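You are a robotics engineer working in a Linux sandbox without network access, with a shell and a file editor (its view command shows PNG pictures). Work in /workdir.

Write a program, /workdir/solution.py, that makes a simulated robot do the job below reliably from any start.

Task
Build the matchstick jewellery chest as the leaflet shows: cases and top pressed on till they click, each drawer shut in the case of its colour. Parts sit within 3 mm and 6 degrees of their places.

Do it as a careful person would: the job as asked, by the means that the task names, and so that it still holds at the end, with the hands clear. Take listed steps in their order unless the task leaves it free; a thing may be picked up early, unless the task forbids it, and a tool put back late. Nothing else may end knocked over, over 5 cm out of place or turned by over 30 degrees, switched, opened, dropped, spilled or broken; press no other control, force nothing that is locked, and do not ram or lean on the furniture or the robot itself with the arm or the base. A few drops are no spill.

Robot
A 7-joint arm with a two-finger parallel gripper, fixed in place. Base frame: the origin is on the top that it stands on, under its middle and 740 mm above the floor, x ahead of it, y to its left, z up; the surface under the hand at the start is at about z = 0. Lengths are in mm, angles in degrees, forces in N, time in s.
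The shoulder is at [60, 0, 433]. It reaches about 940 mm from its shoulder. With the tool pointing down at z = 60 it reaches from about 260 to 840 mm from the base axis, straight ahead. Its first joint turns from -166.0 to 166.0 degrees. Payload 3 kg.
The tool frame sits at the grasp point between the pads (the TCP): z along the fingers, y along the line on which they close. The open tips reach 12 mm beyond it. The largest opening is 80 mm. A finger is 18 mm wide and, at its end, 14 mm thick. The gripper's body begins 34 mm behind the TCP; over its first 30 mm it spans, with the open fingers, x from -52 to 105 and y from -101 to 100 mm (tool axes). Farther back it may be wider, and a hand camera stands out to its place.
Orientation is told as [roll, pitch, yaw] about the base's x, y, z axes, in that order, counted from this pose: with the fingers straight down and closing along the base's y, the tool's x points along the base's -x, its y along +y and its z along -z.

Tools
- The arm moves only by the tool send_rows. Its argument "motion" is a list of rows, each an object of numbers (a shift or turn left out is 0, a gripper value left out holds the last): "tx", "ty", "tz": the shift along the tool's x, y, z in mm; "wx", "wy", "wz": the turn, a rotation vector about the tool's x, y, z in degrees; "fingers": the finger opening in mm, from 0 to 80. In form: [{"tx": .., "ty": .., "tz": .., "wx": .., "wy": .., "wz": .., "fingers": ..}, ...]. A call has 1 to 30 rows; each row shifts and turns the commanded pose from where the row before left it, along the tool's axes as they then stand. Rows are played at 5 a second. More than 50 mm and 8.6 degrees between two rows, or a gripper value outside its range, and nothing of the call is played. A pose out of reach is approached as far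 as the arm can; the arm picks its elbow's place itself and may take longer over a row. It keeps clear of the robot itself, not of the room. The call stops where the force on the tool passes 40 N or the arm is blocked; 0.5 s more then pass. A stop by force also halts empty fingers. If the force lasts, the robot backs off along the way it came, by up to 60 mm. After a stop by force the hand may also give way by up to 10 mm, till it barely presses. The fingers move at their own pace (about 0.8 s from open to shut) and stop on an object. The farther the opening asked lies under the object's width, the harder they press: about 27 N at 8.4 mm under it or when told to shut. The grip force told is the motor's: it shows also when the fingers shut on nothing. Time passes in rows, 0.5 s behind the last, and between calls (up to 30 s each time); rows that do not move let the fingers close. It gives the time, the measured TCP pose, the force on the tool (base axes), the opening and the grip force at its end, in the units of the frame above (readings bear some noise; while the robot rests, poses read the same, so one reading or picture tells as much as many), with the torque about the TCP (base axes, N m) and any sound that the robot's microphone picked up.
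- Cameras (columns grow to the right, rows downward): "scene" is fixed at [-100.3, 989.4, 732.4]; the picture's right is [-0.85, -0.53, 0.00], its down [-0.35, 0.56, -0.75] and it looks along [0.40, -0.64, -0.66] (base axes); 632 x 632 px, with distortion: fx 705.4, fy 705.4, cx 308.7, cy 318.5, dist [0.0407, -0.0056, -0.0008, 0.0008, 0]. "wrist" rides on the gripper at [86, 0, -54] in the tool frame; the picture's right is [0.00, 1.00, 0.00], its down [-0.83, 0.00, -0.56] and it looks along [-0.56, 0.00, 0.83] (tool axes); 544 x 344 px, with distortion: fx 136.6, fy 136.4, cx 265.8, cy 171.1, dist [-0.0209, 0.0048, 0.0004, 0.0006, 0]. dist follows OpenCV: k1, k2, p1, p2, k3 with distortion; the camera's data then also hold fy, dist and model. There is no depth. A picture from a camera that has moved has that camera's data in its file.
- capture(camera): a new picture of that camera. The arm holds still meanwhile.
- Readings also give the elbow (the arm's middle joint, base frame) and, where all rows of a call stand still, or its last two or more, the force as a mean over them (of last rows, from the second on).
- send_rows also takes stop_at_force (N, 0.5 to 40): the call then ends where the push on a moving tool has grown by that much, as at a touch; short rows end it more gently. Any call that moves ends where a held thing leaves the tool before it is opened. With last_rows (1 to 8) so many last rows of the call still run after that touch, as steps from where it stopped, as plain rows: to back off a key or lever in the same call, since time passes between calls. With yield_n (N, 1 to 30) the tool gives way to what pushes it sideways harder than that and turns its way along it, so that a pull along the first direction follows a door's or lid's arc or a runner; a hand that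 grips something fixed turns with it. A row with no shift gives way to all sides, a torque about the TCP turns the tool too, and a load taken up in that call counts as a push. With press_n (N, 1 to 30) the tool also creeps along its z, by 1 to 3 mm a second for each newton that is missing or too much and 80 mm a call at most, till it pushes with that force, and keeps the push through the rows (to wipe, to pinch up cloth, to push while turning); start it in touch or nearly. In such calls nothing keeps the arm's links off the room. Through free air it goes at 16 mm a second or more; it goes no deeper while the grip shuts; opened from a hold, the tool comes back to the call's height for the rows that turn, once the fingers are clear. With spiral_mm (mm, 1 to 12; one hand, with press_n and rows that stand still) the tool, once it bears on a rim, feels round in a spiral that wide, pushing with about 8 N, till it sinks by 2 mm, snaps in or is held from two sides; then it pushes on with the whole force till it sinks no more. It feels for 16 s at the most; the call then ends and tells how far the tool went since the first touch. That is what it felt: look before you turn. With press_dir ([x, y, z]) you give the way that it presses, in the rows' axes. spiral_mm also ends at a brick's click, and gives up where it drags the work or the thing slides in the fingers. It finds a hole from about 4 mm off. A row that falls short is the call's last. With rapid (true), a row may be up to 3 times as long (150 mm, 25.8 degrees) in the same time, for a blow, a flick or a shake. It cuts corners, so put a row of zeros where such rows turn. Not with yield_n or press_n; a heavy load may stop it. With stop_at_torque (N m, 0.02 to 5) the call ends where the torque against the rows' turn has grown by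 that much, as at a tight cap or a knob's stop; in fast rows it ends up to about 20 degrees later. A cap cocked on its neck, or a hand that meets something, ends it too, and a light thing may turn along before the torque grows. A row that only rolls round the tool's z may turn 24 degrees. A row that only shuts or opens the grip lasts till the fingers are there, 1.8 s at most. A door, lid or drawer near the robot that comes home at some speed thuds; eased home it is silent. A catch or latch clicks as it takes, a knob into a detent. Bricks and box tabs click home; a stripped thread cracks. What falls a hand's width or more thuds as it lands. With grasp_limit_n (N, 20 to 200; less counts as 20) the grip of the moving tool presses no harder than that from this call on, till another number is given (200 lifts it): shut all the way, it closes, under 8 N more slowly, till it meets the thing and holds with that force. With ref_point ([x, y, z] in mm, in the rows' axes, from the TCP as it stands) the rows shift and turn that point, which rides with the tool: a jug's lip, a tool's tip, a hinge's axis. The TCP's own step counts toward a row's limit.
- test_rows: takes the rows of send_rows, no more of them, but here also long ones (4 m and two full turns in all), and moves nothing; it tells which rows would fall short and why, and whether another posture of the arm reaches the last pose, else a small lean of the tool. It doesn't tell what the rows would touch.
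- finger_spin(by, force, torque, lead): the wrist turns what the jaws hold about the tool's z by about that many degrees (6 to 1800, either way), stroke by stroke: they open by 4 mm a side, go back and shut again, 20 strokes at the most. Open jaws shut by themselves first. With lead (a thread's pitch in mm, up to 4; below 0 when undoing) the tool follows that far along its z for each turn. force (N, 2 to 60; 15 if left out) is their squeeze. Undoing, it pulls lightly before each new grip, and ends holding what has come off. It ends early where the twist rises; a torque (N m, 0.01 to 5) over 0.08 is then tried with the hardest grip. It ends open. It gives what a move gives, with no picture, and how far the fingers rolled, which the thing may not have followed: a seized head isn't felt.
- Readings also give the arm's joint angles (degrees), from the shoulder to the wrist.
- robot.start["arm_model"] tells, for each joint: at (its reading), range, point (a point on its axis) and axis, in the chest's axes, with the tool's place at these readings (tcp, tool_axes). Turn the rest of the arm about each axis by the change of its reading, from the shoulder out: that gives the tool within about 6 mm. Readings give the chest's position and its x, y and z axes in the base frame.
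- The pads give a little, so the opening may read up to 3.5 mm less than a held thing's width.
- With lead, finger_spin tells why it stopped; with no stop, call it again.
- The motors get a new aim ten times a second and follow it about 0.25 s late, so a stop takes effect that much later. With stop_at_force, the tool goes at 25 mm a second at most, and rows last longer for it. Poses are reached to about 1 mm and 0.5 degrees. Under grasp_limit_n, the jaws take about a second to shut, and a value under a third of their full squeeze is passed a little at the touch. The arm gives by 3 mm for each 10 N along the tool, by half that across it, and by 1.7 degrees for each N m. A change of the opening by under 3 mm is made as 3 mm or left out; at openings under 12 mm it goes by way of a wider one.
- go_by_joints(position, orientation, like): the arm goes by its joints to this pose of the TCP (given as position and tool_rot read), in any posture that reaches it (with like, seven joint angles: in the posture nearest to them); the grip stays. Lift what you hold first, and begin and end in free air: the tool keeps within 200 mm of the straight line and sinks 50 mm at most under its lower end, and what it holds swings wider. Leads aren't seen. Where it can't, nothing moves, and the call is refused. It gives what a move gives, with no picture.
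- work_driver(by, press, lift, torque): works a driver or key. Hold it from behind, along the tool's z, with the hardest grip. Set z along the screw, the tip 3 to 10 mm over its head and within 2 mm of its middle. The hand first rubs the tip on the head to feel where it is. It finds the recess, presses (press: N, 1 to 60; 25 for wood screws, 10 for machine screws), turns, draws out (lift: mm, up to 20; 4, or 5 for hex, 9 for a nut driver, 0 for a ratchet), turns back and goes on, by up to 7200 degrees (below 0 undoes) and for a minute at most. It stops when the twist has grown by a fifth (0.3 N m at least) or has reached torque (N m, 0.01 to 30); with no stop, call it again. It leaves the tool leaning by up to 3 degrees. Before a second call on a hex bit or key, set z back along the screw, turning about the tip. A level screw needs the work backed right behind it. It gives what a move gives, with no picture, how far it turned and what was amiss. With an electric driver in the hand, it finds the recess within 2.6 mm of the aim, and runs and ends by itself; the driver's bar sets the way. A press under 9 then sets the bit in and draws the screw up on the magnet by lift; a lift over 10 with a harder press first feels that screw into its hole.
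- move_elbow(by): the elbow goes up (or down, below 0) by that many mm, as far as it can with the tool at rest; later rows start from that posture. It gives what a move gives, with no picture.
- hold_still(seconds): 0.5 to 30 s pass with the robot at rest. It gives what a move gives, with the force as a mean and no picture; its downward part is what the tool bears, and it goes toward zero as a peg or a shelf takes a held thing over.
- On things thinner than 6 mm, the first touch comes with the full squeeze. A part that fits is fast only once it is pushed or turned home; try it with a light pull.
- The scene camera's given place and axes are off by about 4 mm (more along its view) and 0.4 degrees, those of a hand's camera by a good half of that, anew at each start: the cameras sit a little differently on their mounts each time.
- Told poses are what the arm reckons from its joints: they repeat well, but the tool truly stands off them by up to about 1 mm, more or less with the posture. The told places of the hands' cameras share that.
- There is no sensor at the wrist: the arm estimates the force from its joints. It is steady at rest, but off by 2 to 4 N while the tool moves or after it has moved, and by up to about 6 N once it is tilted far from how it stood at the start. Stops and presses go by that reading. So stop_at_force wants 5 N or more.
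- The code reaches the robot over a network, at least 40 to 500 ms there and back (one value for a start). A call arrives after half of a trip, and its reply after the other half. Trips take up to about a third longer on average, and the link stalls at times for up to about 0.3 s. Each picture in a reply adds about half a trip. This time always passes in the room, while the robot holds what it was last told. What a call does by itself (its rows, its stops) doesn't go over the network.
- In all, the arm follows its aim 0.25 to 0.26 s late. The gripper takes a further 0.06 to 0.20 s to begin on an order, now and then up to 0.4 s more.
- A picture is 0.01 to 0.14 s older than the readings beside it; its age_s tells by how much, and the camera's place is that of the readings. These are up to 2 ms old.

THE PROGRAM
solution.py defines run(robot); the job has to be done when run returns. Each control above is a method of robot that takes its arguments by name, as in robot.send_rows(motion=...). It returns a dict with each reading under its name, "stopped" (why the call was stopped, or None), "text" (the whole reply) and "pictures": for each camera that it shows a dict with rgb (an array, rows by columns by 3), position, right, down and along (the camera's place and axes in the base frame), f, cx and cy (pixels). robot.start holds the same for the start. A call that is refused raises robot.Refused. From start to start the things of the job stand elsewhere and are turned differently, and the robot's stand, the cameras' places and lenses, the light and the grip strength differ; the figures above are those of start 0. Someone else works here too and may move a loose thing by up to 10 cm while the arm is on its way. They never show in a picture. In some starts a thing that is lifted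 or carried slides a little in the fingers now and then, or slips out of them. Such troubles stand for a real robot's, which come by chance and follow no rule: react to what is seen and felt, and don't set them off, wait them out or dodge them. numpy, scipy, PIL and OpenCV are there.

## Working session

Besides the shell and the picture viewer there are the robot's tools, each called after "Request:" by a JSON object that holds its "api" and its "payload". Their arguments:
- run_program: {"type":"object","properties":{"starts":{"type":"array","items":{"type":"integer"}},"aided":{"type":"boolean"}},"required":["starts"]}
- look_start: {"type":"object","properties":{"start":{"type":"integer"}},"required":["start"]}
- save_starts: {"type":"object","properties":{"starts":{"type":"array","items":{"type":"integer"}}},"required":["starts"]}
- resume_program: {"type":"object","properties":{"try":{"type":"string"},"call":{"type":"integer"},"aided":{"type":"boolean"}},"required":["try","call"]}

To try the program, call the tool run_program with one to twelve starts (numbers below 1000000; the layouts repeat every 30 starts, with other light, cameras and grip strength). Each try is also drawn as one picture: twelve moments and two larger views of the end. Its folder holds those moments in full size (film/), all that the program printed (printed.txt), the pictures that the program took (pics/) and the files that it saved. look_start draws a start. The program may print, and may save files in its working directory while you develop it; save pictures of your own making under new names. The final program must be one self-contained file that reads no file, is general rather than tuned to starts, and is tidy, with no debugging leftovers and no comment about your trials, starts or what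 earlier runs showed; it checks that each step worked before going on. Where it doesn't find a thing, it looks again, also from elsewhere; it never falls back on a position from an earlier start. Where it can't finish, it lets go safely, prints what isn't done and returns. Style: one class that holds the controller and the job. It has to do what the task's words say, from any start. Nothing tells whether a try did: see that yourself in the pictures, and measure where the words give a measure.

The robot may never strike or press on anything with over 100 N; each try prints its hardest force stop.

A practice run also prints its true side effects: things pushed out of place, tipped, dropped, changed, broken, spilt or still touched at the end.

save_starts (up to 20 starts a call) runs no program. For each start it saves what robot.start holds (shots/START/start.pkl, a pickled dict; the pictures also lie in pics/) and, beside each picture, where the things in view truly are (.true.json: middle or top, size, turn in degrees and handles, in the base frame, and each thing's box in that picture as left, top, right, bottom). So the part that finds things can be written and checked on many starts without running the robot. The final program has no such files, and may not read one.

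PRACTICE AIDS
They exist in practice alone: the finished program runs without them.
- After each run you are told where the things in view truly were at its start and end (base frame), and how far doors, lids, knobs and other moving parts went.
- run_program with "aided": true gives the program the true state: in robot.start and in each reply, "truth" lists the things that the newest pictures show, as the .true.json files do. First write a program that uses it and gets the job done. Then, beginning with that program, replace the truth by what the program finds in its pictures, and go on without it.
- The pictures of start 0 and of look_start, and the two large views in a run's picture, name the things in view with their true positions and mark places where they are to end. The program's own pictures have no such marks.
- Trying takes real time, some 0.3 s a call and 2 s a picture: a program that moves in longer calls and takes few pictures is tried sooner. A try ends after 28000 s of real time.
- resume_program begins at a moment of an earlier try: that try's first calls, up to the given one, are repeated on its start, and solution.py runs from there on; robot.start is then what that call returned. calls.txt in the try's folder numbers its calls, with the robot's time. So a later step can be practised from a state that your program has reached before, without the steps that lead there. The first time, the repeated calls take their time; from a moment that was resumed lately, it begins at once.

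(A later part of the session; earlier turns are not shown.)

View /workdir/tmp/a.png

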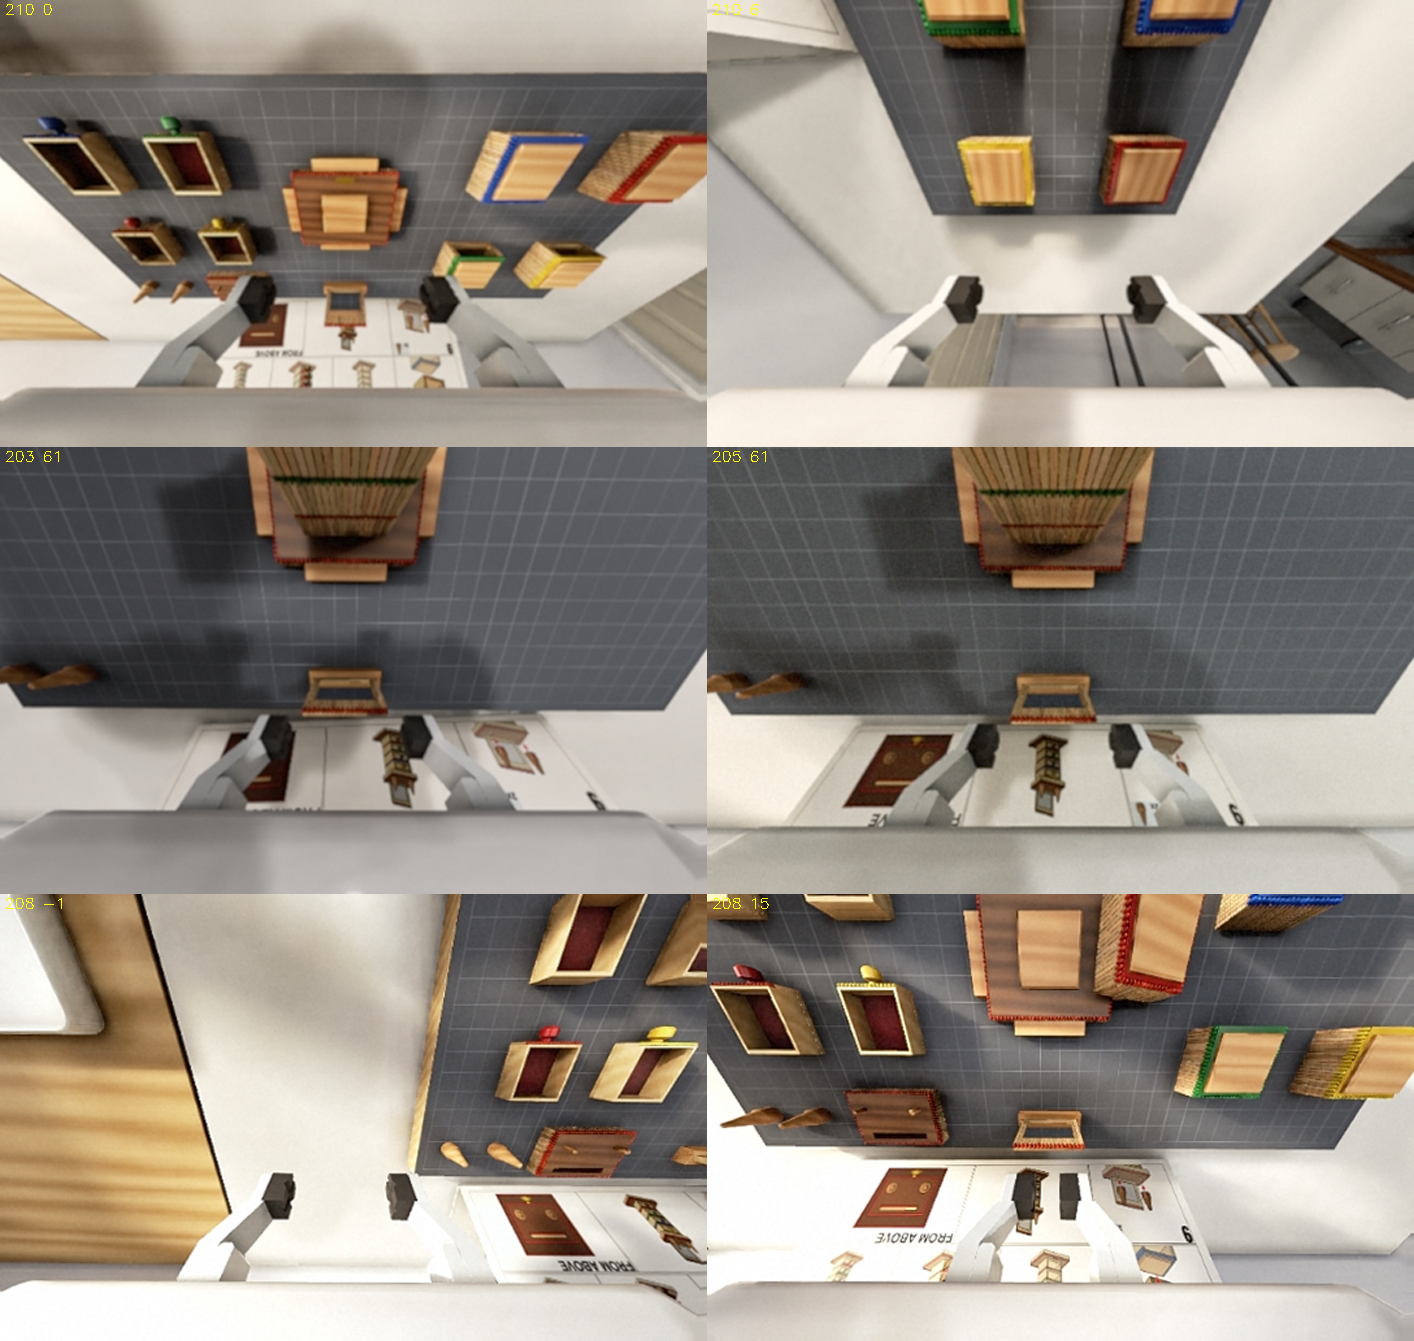

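```bash
cd /workdir/dev/v2 && wc -l *.py && cat job.py
```

```text
   102 b2.py
    99 bundle.py
    31 common.py
   117 dry.py
    15 dry2.py
     9 dry3.py
    24 exp1.py
    22 exp2.py
    26 exp3.py
    77 geo.py
    30 ik.py
   874 job.py
   778 job_028.py
   806 job_031.py
  1341 lib.py
     6 make.py
    14 mkres.py
    46 models.py
     9 only_survey.py
    13 res.py
     7 res_state.py
    92 spy.py
    34 sv.py
    14 t1.py
    19 t10.py
    13 t11.py
    19 t12.py
    10 t13.py
    16 t14.py
    22 t15.py
    15 t16.py
    17 t17.py
    12 t2.py
    13 t3.py
    26 t4.py
    18 t5.py
    18 t6.py
    20 t7.py
    31 t8.py
    15 t9.py
    28 tb.py
    14 tb2.py
    30 th.py
    16 tk.py
    14 tl.py
    16 tm.py
   343 vis.py
  5331 total
HERE = np.eye(4)
BOARD_TOP = 27
SEATS = {'foot': frame()}
SEATS.update({c + ' case': frame((0, 0, 14.2 + 30 * k)) for k, c in enumerate(COLOURS)})
SEATS['top'] = frame((0, 0, 134.2))
SEATS.update({c + ' drawer': frame((-2.5, 0, 21.4 + 30 * k)) for k, c in enumerate(COLOURS)})
SEATS.update({'mirror': frame((19.3, 0, 141.8)), 'left cone': frame((-11.4, 27, 149)),
              'right cone': frame((-11.4, -27, 149))})
BOUNDS = {'foot': ((-45, 45), (-52, 52), (0, 18)), 'case': ((-29, 29), (-29, 29), (0, 34)),
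          'top': ((-29, 29), (-42, 42), (0, 25)), 'drawer': ((-40, 26), (-23, 23), (0, 19)),
          'mirror': ((-3, 3), (-28, 28), (0, 66)), 'cone': ((-8.5, 8.5), (-8.5, 8.5), (0, 35))}
WIDTHS = {'case': (58, 58), 'top': (58, 84), 'drawer': (53, 46), 'mirror': (6, 56), 'cone': (17, 17)}
CLICKING = ('case', 'top')
DEPTHS = {'case': 4, 'top': 4, 'mirror': 7, 'cone': 10}
ON_END = ((90, 0), (-90, 0), (0, 90), (0, -90))
TUMBLES = {'case': (*ON_END, (180, 0)), 'top': (*ON_END[2:], (180, 0)), 'drawer': (*ON_END[1:], (180, 0)),
           'mirror': ON_END[:2], 'cone': ((104, 0),)}
GRIPS = {'case': (0, {0: 0, 180: 1}, {(0, 0, 21): 0, (-10, 0, 21): 1, (10, 0, 21): 1, (0, 0, 29): 2}),
         'top': (0, {90: 0, -90: 0}, {(0, 0, 7): 0, (0, -14, 7): 1, (0, 14, 7): 1, (0, -28, 7): 2, (0, 28, 7): 2}),
         'drawer': (0, {0: 0, 180: 0}, {(-2, 0, 10): 0, (-13, 0, 10): 0.5, (9, 0, 10): 0.5, (19, 0, 10): 1.5}),
         'mirror': (15, {0: 0, 180: 2}, {(0, 0, 42): 0, (0, 0, 55): 1}),
         'cone': (40, {180: 0, 0: 0}, {(-1.5, 0, 6): 0})}
CROSS_GRIPS = {'case': (0, {90: 3, -90: 3}, {(0, y, z): z / 20 for y in (-20, 20) for z in (15, 25)}),
               'drawer': (0, {90: 3, -90: 3}, {(0, -17, 10): 0, (0, 17, 10): 0})}
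FRONTS = {'case': (-29, (2.5, 4.5, 16, 19, 22), 90), 'mirror': (-3, (55, 58, 35, 40, 45), 180)}
DRAWER_GRIP = tool((-25, 0, 16.5), 180, 60)
HAND = [box((-21, 21), (-101, 101), (-100, -34)), box((-54, -20), (-17, 17), (-84, -46)),
        box((-13.5, 13.5), (-22, 22), (-13, 13), frame((92, 0, -64.5), pitch=-34)),
        box((20, 95), (-12, 12), (-125, -72)), box((-50, 50), (-92, 50), (-160, -100)),
        box((-58, 58), (-58, 58), (-265, -150))]
CAMERA = np.array([86, 0, -54])


def kind(name):
    return name.split()[-1]


def corners(name, pose):
    return moved(pose, MODELS[name]['edges'][:, 0])


def resting(name, pitch=0, roll=0):
    """The part lying on level 0 with the given tilts, its middle over the origin."""
    pose = frame(pitch=pitch, roll=roll)
    return shifted(pose, -np.r_[moved(pose, MODELS[name]['middle'])[:2], corners(name, pose)[:, 2].min()])


def twins(name, pose, yaws=range(0, 360, 30)):
    return [pose @ frame(yaw=yaw) for yaw in yaws] if kind(name) == 'cone' else [pose]


def room_for(name, pose, boxes):
    return gaps(*box(*BOUNDS[kind(name)], pose), *map(np.array, zip(*boxes))).min()


def tilt(pose):
    return np.degrees(np.arccos(np.clip(pose[2, 2], -1, 1)))


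def apart(a, b):
    return norm(a[:3, 3] - b[:3, 3]) + norm(turn_between(a, b))


def front_shade(view, name, pose):
    """Brightness of the middle of a part's front over that of its rim: low at an opening or glass, 0.8 if unseen."""
    origin, (x, heights, _) = view['place'][:3, 3], FRONTS[kind(name)]
    points = moved(pose, np.array(list(itertools.product([x], range(-18, 19, 3), heights))))
    rays, distance, pixels = unit(points - origin), norm(points - origin, axis=1), project(view, points)
    if ((rays @ pose[:3, 0] < distance / 750) | (cast(view['others'], origin, rays)[0] < distance) | ~within(view, pixels)).any():
        return 0.8
    shades = cv2.remap(view['rgb'], pixels[None].astype(np.float32), None, cv2.INTER_LINEAR).reshape(-1, 5, 3) + 5
    return shades[:, 2:].mean() / shades[:, :2].mean()


def facing(views, name, pose):
    """An upright case or mirror, turned if the pictures show that its front is on another side."""
    if kind(name) not in FRONTS or tilt(pose) > 45:
        return pose
    turns = [pose @ frame(yaw=yaw) for yaw in range(0, 360, FRONTS[kind(name)][2])]
    return min(turns, key=lambda turn: sum(front_shade(view, name, turn) for view in views))


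def spot_board(view, places, support, rough=None):
    """The board's pose, found by the foot in its cleats at one of the places, or None."""
    nest = MODELS['nest']
    seeds = spread_over(colourful(view, places, 15), [HERE], 15)
    nests = [search(view, nest, pose, pose, (4, 4, 0, 0, 0, 5), 7, 2)['pose'] for pose in hunt(view, nest, seeds, 5, 6)]
    poses = [pose @ frame(yaw=yaw) for pose in nests for yaw in (0, 90, 180, 270)]
    fits = [search(view, MODELS['bench'], pose, pose, (6, 6, 6, 0.5, 0.5, 2), 10, 2)
            for pose in poses if rough is None or norm(turn_between(pose, rough)) < 20]
    poses = [fit['pose'] for fit in sorted(fits, key=score) if fit['support'] > support]
    return frame((*poses[-1][:2, 3], BOARD_TOP), heading(poses[-1])) if poses else None


def width(name, grip):
    """How wide the part is between the fingers."""
    return WIDTHS[kind(name)][np.abs(grip[:2, 1]).argmax()]


def span(name, grip):
    """The opening with which the fingers pass the part."""
    return width(name, grip) + 8 + 22 * abs(grip[2, 1])


def fingertips(pose, opening):
    """The height of the lowest point of the fingers."""
    return moved(pose, np.array(list(itertools.product((-9, 9), (-opening / 2 - 14, opening / 2 + 14), (12,)))))[:, 2].min()


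class ChestBuilder:
    def __init__(self, robot):
        self.robot = robot
        self.random = np.random.default_rng(0)
        self.loose, self.lost = {}, {}
        self.built = ['foot']
        self.foot = self.board = self.holder = None
        self.held = self.in_hand = None
        self.clicked = False
        self.failed_grips = []
        self.shoulder = np.add(robot.start['chest position'], robot.start['arm_model']['point'][1])
        self.note(robot.start)
        self.aim = self.pose
        self.mount = inv(self.pose) @ develop(robot.start['pictures']['wrist'])['place']

    # ---- the arm

    def note(self, reply):
        roll, pitch, yaw = reply['tool_rot']
        self.pose = tool(reply['position'], yaw, pitch, roll)
        self.force = np.array(reply['ft_force'])
        self.opening = reply['opening']
        self.joints = np.array(reply['joint angles'])
        return reply

    def slipped(self):
        return self.held and self.opening < width(self.held, inv(self.in_hand)) - 4

    def play(self, rows, **options):
        for first in range(0, len(rows), 30):
            reply = self.note(self.robot.send_rows(motion=rows[first:first + 30], **options))
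            self.clicked |= 'snap' in reply['text']
            cut_short = reply['stopped'] or 'out of reach' in reply['text']
            if cut_short:
                self.aim = self.pose
            if self.slipped():
                raise RuntimeError(f'the {self.held} slipped out of the fingers')
            if cut_short:
                raise RuntimeError('the arm was stopped on its way')
        return reply

    def follow(self, legs, **options):
        """Moves through free air along legs of poses, the first of which is where the arm is aimed now."""
        rows = [row for poses in legs for row in rows_through(poses) + [{}]]
        self.aim = legs[-1][-1]
        reply = self.play(rows + [{}], **options)
        self.aim = blend(self.aim, self.pose, [0.3 if apart(self.aim, self.pose) < 3 else 1])[0]
        return reply

    def move(self, goal, step=15, **options):
        count = max(1, norm(goal[:3, 3] - self.aim[:3, 3]) / step, norm(turn_between(self.aim, goal)) / 8)
        return self.follow([blend(self.aim, goal, np.linspace(0, 1, int(np.ceil(count)) + 1))], **options)

    def settle(self, goal, within=0.45):
        for _ in range(3):
            self.move(goal, 6)
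            if np.abs(goal - self.pose)[:3, 3].max() < within and norm(turn_between(self.pose, goal)) < 0.5:
                break

    def nudge(self, by):
        """Shifts the aim a little, also against something in the way."""
        start, self.aim = self.aim, shifted(self.aim, by)
        return self.play(rows_through([start, self.aim]))

    def fingers(self, opening):
        return self.play([{'fingers': float(opening)}])

    def wrists(self, poses):
        axis = poses[:, :3, 2]
        flange = poses[:, :3, 3] - 207 * axis
        side = self.shoulder + (0, 0, 290) + (flange - self.shoulder) * (0.3, 0.3, 0) - flange
        return flange + 88 * unit(side - axis * (side * axis).sum(1, keepdims=True))

    def stretch(self, poses):
        return norm(self.wrists(poses) - self.shoulder, axis=1)

    def bend(self, poses):
        """How much more the tool points toward the base than the forearm does, and how far it points aside."""
        reach = self.wrists(poses) - self.shoulder
        length, way = norm(reach, axis=1), (poses[:, :2, 2] @ (1, 1j)) * np.conj(unit(reach[:, :2]) @ (1, 1j))
        forearm = np.arccos(-reach[:, 2] / length) - np.arccos(np.minimum(1, (length ** 2 + 47600) / (786 * length)))
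        return np.degrees(forearm - np.arcsin(way.real)) - 12, np.degrees(np.abs(np.arcsin(way.imag)))

    def postures(self, poses):
        """The joint angles with which the arm, moving them least, would pass through the poses."""
        arm, passed = self.robot.start['arm_model'], [self.joints]
        for pose in poses:
            link, axes, points = frame(self.robot.start['chest position']), [], []
            for axis, point, angle in zip(np.array(arm['axis']), np.array(arm['point']), passed[-1] - arm['at']):
                turn = cv2.Rodrigues(np.radians(angle) * axis)[0]
                link[:3] = link[:3] @ np.r_[np.c_[turn, point - turn @ point], [(0, 0, 0, 1)]]
                axes.append(link[:3, :3] @ axis)
                points.append(moved(link, point))
            link[:3] = link[:3] @ np.r_[np.r_[arm['tool_axes'], [arm['tcp']]].T, [(0, 0, 0, 1)]]
            rates = np.c_[np.radians(np.cross(axes, link[:3, 3] - points)), axes].T
            wanted = np.r_[(pose - link)[:3, 3], link[:3, :3] @ turn_between(link, pose)]
            passed.append(passed[-1] + np.linalg.pinv(rates) @ wanted)
        return np.array(passed)

    def angles(self, pose):
        """Yaw, pitch and roll, and how far the yaw lies from the middle of the wrist's range."""
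        turn = pose @ DOWN
        yaw, pitch, roll = np.degrees(np.arctan2([turn[1, 0], -turn[2, 0], turn[2, 1]], [turn[0, 0], norm(turn[2, 1:3]), turn[2, 2]]))
        x, y, _ = pose[:3, 3] - 207 * pose[:3, 2] - self.shoulder
        middle = np.degrees(np.arctan2(y, x)) + 45
        wound = (yaw - middle + 180) % 360 - 180
        return middle + wound, pitch, roll, abs(wound)

    # ---- keeping clear

    def places(self):
        return {**self.loose, **{name: self.foot @ SEATS[name] for name in self.built}}

    def boxes(self, skip=None):
        bounds = {**BOUNDS, 'top': (*BOUNDS['top'][:2], (0, 15))} if 'top' in self.built else BOUNDS
        return [box(*bounds[kind(name)], pose) for name, pose in self.places().items() if name != skip]

    def obstacles(self, skip=None):
        board = self.board
        fixed = [box((-120, 180), (-340, 340), (-60, 0), board), box((-2000, 2000), (-2000, 2000), (-90, -27), board),
                 box((-57, 57), (-64, 64), (0, 10), board),
                 box((0, 60), (-400, 400), (0, 400), board @ frame((197, 0, -27), pitch=36)),
                 box((-200, 152), (-133, 218), (0, 103))]
        if self.holder is not None and skip != 'mirror':
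            fixed.append(box((-10, 10), (-34, 34), (0, 10), self.holder))
        return fixed + self.boxes(skip)

    def clearance(self, poses, obstacles, opening, load=()):
        """For each pose and obstacle, the gap to the hand and its load, up to 20 mm."""
        solids = HAND + list(load)
        for side, (z, thick) in itertools.product((-1, 1), (((-4, 12), 15), ((-12, -4), 21), ((-34, -12), 27))):
            solids.append(box((-9, 9), (side * opening / 2, side * (opening / 2 + thick)), z))
        wrists = np.tile(np.eye(4), (len(poses), 1, 1, 1))
        wrists[:, 0, :3, 3] = self.wrists(poses)
        mine = np.concatenate([poses[:, None] @ np.array([s[0] for s in solids]), wrists], 1)
        halves = np.array([s[1] for s in solids] + [(58, 58, 58)])
        others, sizes = (np.array(column) for column in zip(*obstacles))
        inside = np.einsum('psok,okl->psol', mine[:, :, None, :3, 3] - others[:, :3, 3], others[:, :3, :3])
        result = (np.abs(inside) - sizes).max(-1) - norm(halves, axis=1)[:, None]
        p, s, o = np.nonzero(result < 20)
        result[p, s, o] = gaps(mine[p, s], halves[s], others[o], sizes[o])
        return np.minimum(result.min(1), 20)

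    def comfort(self, poses, opening, skip=None):
        """How well hand and arm fit at these poses: under 0 they do not, 1 is ample."""
        poses = np.array(poses)
        free, stretch = self.clearance(poses, self.obstacles(skip), opening).min(0), self.stretch(poses)
        (_, pitch, _, wound), (inward, aside) = self.angles(poses[0]), self.bend(poses)
        return min(1, free[:2].min() - 0.3, (free[2:].min() - 1.5) / 4, (stretch.min() - 230) / 50,
                   (714 - stretch.max()) / 8, (155 - wound) / 10, (86 - abs(pitch)) / 4, (20 + inward + aside / 4).min() / 8)

    @staticmethod
    def poses_of(states):
        poses = np.tile(np.eye(4), (len(states), 1, 1))
        poses[:, :3, 3] = states[:, :3]
        poses[:, :3, :3] = Rotation.from_euler('ZYX', states[:, 3:], degrees=True).as_matrix()
        return poses @ DOWN

    def sweep(self, a, b, step=25, turn=8):
        count = max(1, norm((b - a)[:3]) / step, np.abs(b - a)[3:].sum() / turn)
        return self.poses_of(np.linspace(a, b, int(np.ceil(count)) + 1))

    def plan(self, goal, room, sway, flare, bend):
        """A low, short way to goal as a list of states: x, y, z, yaw, pitch, roll."""
        ends = np.array([self.aim, goal])
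        first, last = (np.r_[pose[:3, 3], self.angles(pose)[:3]] for pose in ends)
        obstacles = self.obstacles() + [box((-120, 180), (-340, 340), (0, 55 if self.lost else 22), self.board)]
        load = [box(*BOUNDS[kind(self.held)], self.in_hand)] if self.held else []
< truncated lines 327-607 >
...ort([seat @ frame((x, 0, 0)) @ grip for x in (-24, -50, -75)], span(name, grip), name)
        return self.comfort([shifted(seat @ grip, (0, 0, z)) for z in (0, 25)], span(name, grip), name)

    def grips(self, name, pose, table=GRIPS):
        """Ways to hold the part where it lies, as (cost, pose, grip), with the grip in the part's frame."""
        ideal, yaws, anchors = table.get(kind(name), (0, {}, {}))
        level = corners(name, pose)[:, 2].min() + (3 if tilt(pose) < 45 else 1.5)
        leans = (0, 7, -7, 13, -13) if kind(name) == 'case' and table is GRIPS else (0,)
        for twin, yaw, anchor, pitch, lean in itertools.product(twins(name, pose), yaws, anchors, range(-180, 180, 10), leans):
            grip = tool(anchor, yaw, ideal + pitch, lean)
            if (twin @ grip)[2, 2] < -0.3 and abs((twin @ grip)[2, 1]) < 0.3:
                grip[2, 3] += max(0, 3 - fingertips(grip, span(name, grip))) * (grip[2, 2] < 0.1)
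                grasp = shifted(twin @ grip, (0, 0, max(0, level - fingertips(twin @ grip, span(name, grip)))))
                yield abs(pitch) / 25 + yaws[yaw] + anchors[anchor] + abs(lean) / 3, twin, inv(twin) @ grasp

    def choose_grip(self, name, options, usable):
        """The best of the ways to take a loose part, among those with a grip that usable rates above 0."""
        best, least = None, np.inf
        for cost, pose, grip in sorted(options, key=lambda option: option[0]):
            if cost >= least:
                break
            cost += (0, 3, np.inf)[min(2, sum(apart(pose @ grip, failed) < 15 for failed in self.failed_grips))]
            cost += abs(self.angles(pose @ grip)[3]) / 400 + max(0, 8 - self.bend((pose @ grip)[None])[0][0]) / 12
            comfort = self.fits_at(name, pose, grip) if cost < least else 0
            comfort = min(comfort, usable(grip)) if comfort > 0 else 0
            if comfort > 0 and cost + 3 * (1 - comfort) < least:
                best, least = (pose, grip), cost + 3 * (1 - comfort)
        return best

    def final_grip(self, name, pose):
        """A way to take the part with which it can go straight to its seat."""
        options = [(0, pose, DRAWER_GRIP)] * int(tilt(pose) < 10) if kind(name) == 'drawer' else self.grips(name, pose)
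        return self.choose_grip(name, options, lambda grip: self.fits_seat(name, grip))

    def interim_grip(self, name):
        """A way to take the part with which it can be put down elsewhere, upright if that can be."""
        options = [option for table in (GRIPS, CROSS_GRIPS) for option in self.grips(name, self.loose[name], table)]
        for places in self.free_places(name):
            choice = self.choose_grip(name, options, lambda grip: any(self.fits_at(name, place, grip) > 0.7 for place in places))
            if choice:
                return choice
        return None

    def take(self, name, expected, grip, just_seen):
        """Takes the part with this grip. Gives False if a closer look or the fingers show that it lies otherwise."""
        self.loose[name] = expected
        if not self.travel(self.hover(name, expected, expected @ grip)):
            self.failed_grips.append(expected @ grip)
            return False
        self.fingers(span(name, grip))
        view = self.picture()
        rating, pose = self.locate([self.setting(view, name)], name, expected)
        if rating:
            self.loose[name] = pose
        elif not just_seen:
            self.lost[name] = self.loose.pop(name)
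        self.survey(view)
        self.find([view], self.lost)
        pose = self.loose.get(name)
        if pose is None or apart(pose, expected) > 12 or self.fits_at(name, pose, grip) <= 0:
            return False
        grasp = pose @ grip
        hover = self.hover(name, pose, grasp)
        self.failed_grips.append(grasp)
        self.move(hover)
        self.lost[name] = self.loose.pop(name)
        self.move(shifted(grasp, (0, 0, 3)), 5, stop_at_force=9)
        self.settle(grasp, 0.6)
        self.fingers(0)
        if abs(self.opening - width(name, grip)) > 3.5:
            self.fingers(span(name, grip))
            self.move(hover, 5)
            return False
        self.failed_grips.pop()
        del self.lost[name]
        self.held, self.in_hand = name, shifted(inv(grip), (inv(self.pose) @ grasp)[:3, 3] * (1, 0, 1))
        self.clicked = False
        self.move(hover, 5)
        return True

    def holding_at(self, place):
        return place @ inv(self.in_hand)

    def let_go(self):
        name, self.held = self.held, None
        self.fingers(span(name, inv(self.in_hand)))

    def free_places(self, name):
        """Lists of poses on the board in which to put the part down, those that help most toward its seat first."""
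        final = DRAWER_GRIP if kind(name) == 'drawer' else min(self.grips(name, HERE), key=lambda option: option[0])[2]
        spots = [self.board @ frame((u, v, 0)) for u in (-66, 0, 70) for v in (150, 190, 230, 270, -150, -210, -270)]
        room = [room_for(name, spot, self.obstacles(name)[2:]) for spot in spots]
        upright = [spot for spot, gap in zip(spots, room) if gap > 15 and self.fits_at(name, spot, final) > 0.7]
        roomy = [spot for spot, gap in zip(spots, room) if gap > 40]
        turned = [spot @ frame(yaw=yaw) for spot in roomy[:2] + roomy[4:5] for yaw in self.random.permutation(range(0, 360, 90))]
        on_end = [spot @ resting(name, *tilts) for spot in turned for tilts in TUMBLES[kind(name)] if tilts[0] < 180]
        if name != 'mirror':
            yield from (upright, turned)
        if kind(name) in ('mirror', 'cone'):
            yield [place for place in on_end if self.final_grip(name, place)]
        yield from (on_end, upright)

    def free_place(self, name):
        grip = inv(self.in_hand)
        return next((place for places in self.free_places(name) for place in places if self.fits_at(name, place, grip) > 0.5), None)

    def put_down(self):
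        name = self.held
        for _ in range(4):
            place = self.free_place(name)
            if place is None or not self.travel(self.hover(name, place, self.holding_at(place))):
                break
            view = self.picture()
            steady = self.see_held(view)
            self.survey(view)
            self.find([view], self.lost)
            if room_for(name, place, self.boxes()) > 10 and self.fits_at(name, place, inv(self.in_hand)) > 0:
                self.move(shifted(self.holding_at(place), (0, 0, 2 if steady else 4)), 6)
                self.move(shifted(self.holding_at(place), (0, 0, -0.5)), 2)
                self.loose[name] = place
                self.let_go()
                self.move(self.hover(name, place, self.pose))
                return
        raise RuntimeError(f'no room to put the {name} down')

    def fetch(self, name):
        """Gets the part into the hand, held as its seat needs it."""
        for _ in range(8):
            missed = name in self.lost
            self.look_for([name])
            if name in self.lost:
                raise RuntimeError(f'the {name} is not in sight')
            final = self.final_grip(name, self.loose[name])
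            choice = final or self.interim_grip(name)
            if not choice:
                break
            if self.take(name, *choice, missed):
                if final:
                    return
                self.put_down()
        raise RuntimeError(f'no way to take the {name}')

    # ---- the job

    def line_up(self, name, offset):
        """Brings the held part to an offset from its seat, till a new look agrees."""
        for _ in range(4):
            if self.fits_seat(name, inv(self.in_hand)) <= 0:
                break
            self.settle(self.holding_at(self.foot @ SEATS[name] @ frame(offset)))
            if self.clicked or self.see_both():
                return
        raise RuntimeError(f'the {name} cannot be lined up with its seat')

    def bring(self, name, offset):
        if not self.travel(self.holding_at(self.foot @ SEATS[name] @ frame(offset))):
            raise RuntimeError(f'no way to the seat of the {name}')
        self.see_both()

    def push_down(self, force, free):
        """Lowers the tool till something clicks or it bears force more than free."""
        for _ in range(24):
            if self.clicked or self.force[2] - free > force:
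                break
            self.nudge((0, 0, -1.5))

    def lower_in(self, name):
        """Feels the held part into its seat, and presses a case or the top home."""
        depth = DEPTHS[kind(name)]
        self.bring(name, (0, 0, depth + 22))
        step = 0.8 if name == 'mirror' else 1.4
        for x, y in ((0, 0), (0, 0), (1, 0), (-1, 0), (0, 1), (0, -1), (2, 0), (-2, 0), (1, 1), (-1, -1), (1, -1), (-1, 1)):
            self.line_up(name, (0, 0, depth + 4))
            goal = self.holding_at(self.foot @ SEATS[name] @ frame((step * x, step * y, 0)))
            if not self.clicked:
                self.settle(shifted(goal, (0, 0, depth + 1.5)))
            free = self.force[2]
            self.push_down(7, free)
            if self.clicked or self.pose[2, 3] - goal[2, 3] < 0.6 * depth:
                self.push_down(21 if kind(name) in CLICKING else 0, free)
                self.nudge((0, 0, self.pose[2, 3] - self.aim[2, 3]))
                return
            self.move(shifted(self.pose, (0, 0, 4)), 4)
        raise RuntimeError(f'the {name} does not find its seat')

    def press_home(self, name):
        """Presses on the middle of a part with shut fingers."""
        over = self.foot @ SEATS[name] @ tool((0, 0, 54), heading(self.pose) - heading(self.foot))
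        self.move(over)
        self.fingers(0)
        self.move(shifted(over, (0, 0, -3 if kind(name) == 'case' else -22)), 6)
        self.push_down(32, self.force[2])
        self.move(over, 6)
        self.fingers(66)

    def leave_on_seat(self, name):
        self.let_go()
        self.built.append(name)
        self.move(self.hover(name, self.foot @ SEATS[name], self.pose), 8)

    def put_on(self, name):
        if name not in self.built:
            self.fetch(name)
            self.lower_in(name)
            self.leave_on_seat(name)
        offset = self.see_placed(name)
        if not self.clicked and (offset is None or norm(offset[:3, 3]) > 3):
            self.built.remove(name)
            self.lost[name] = self.foot @ SEATS[name]
            raise RuntimeError(f'the {name} is not on its seat')
        if not self.clicked and kind(name) in CLICKING:
            self.press_home(name)
            if not self.clicked:
                raise RuntimeError(f'the {name} does not click')

    def shut(self, name):
        """Pushes a drawer by its knob till it is seen shut."""
        def knob(x, z=9.5):
            return self.foot @ SEATS[name] @ tool((x, 0, z), 180, 60)

        self.fingers(0)
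        for stop in (-53.5, -52.5, -51.5):
            self.move(knob(-78), 10)
            self.move(knob(stop - 4), 3)
            self.settle(knob(stop))
            self.move(knob(-78, 15), 10)
            offset = self.see_placed(name)
            if offset is not None and offset[0, 3] > -1.3:
                return
        raise RuntimeError(f'the {name} does not shut')

    def feed(self, name, offset):
        """Moves the held drawer on to an offset from its seat, and tells whether it got there or pushed the chest."""
        self.move(self.holding_at(self.foot @ SEATS[name] @ frame(offset)), 2)
        view = self.picture()
        steady = self.see_held(view)
        reached = inv(self.see_chest(view) @ SEATS[name]) @ self.pose @ self.in_hand
        return steady and reached[0, 3] > offset[0] - 2.3

    def slide_in(self, name):
        self.fetch(name)
        self.bring(name, (-72, 0, 8))
        for y, z in ((0, 1.3), (0, 1.3), (0, 0.7), (0, 1.9), (0.8, 1.3), (-0.8, 1.3), (0, 2.5)):
            self.line_up(name, (-56.5, y, z))
            self.settle(self.holding_at(self.foot @ SEATS[name] @ frame((-55, y, z))), 0.35)
            if self.feed(name, (-46.5, y, z)) and self.feed(name, (-40, y, z)):
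                break
            self.draw_out(name)
            self.see_both()
        else:
            raise RuntimeError(f'the {name} does not go into its case')
        self.move(self.holding_at(self.foot @ SEATS[name] @ frame((-20, 0, 1))), 3)
        self.let_go()
        self.built.append(name)
        self.move(self.foot @ SEATS[name] @ tool((-78, 0, 12), 180, 60), 10)

    def put_in(self, name):
        if name not in self.built:
            self.slide_in(name)
        self.shut(name)

    def draw_out(self, name):
        depth = (inv(self.foot @ SEATS[name]) @ self.pose @ self.in_hand)[0, 3]
        self.move(shifted(self.pose, self.foot[:3, 0] * (-62 - depth)), 3)

    def recover(self):
        """Gets the hand free after something went wrong."""
        self.note(self.robot.hold_still(seconds=1))
        self.aim, name = self.pose, self.held
        if self.slipped():
            self.lost[name], self.held = self.pose @ self.in_hand, None
        if not self.held:
            self.fingers(min(80, self.opening + 13))
            self.move(shifted(self.pose, (0, 0, 35)), 8)
        elif self.clicked:
            self.leave_on_seat(name)
        else:
            at_seat = norm((self.holding_at(self.foot @ SEATS[name]) - self.pose)[:3, 3]) < 60
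            if at_seat and kind(name) == 'drawer':
                self.draw_out(name)
            else:
                self.move(shifted(self.pose, (0, 0, 20)), 5)
            self.put_down()

    def fit_part(self, name):
        self.failed_grips.clear()
        for _ in range(5):
            try:
                return self.put_in(name) if kind(name) == 'drawer' else self.put_on(name)
            except RuntimeError as trouble:
                print(f'Trying again, as {trouble}.')
                self.recover()
        raise RuntimeError(f'the {name} could not be fitted')

    def withdraw(self):
        """Sets down what is still held on whatever lies under it, and lifts the hand clear."""
        with contextlib.suppress(RuntimeError, self.robot.Refused):
            if self.held:
                self.move(shifted(self.pose, (0, 0, -self.pose[2, 3])), 5, stop_at_force=7)
        with contextlib.suppress(RuntimeError, self.robot.Refused):
            if self.held:
                self.let_go()
            self.move(shifted(self.pose, (0, 0, 60)))

    def build(self):
        to_do = list(SEATS)[1:]
        try:
            self.find_board()
            self.lost = dict.fromkeys(to_do, self.board)
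            self.take_stock(self.calibrate())
            while to_do:
                self.fit_part(to_do[0])
                del to_do[0]
            print('The chest is built.')
        except (RuntimeError, self.robot.Refused) as trouble:
            print(f'Stopped, as {trouble}. Not done: {", ".join(to_do)}.')
        self.withdraw()
```

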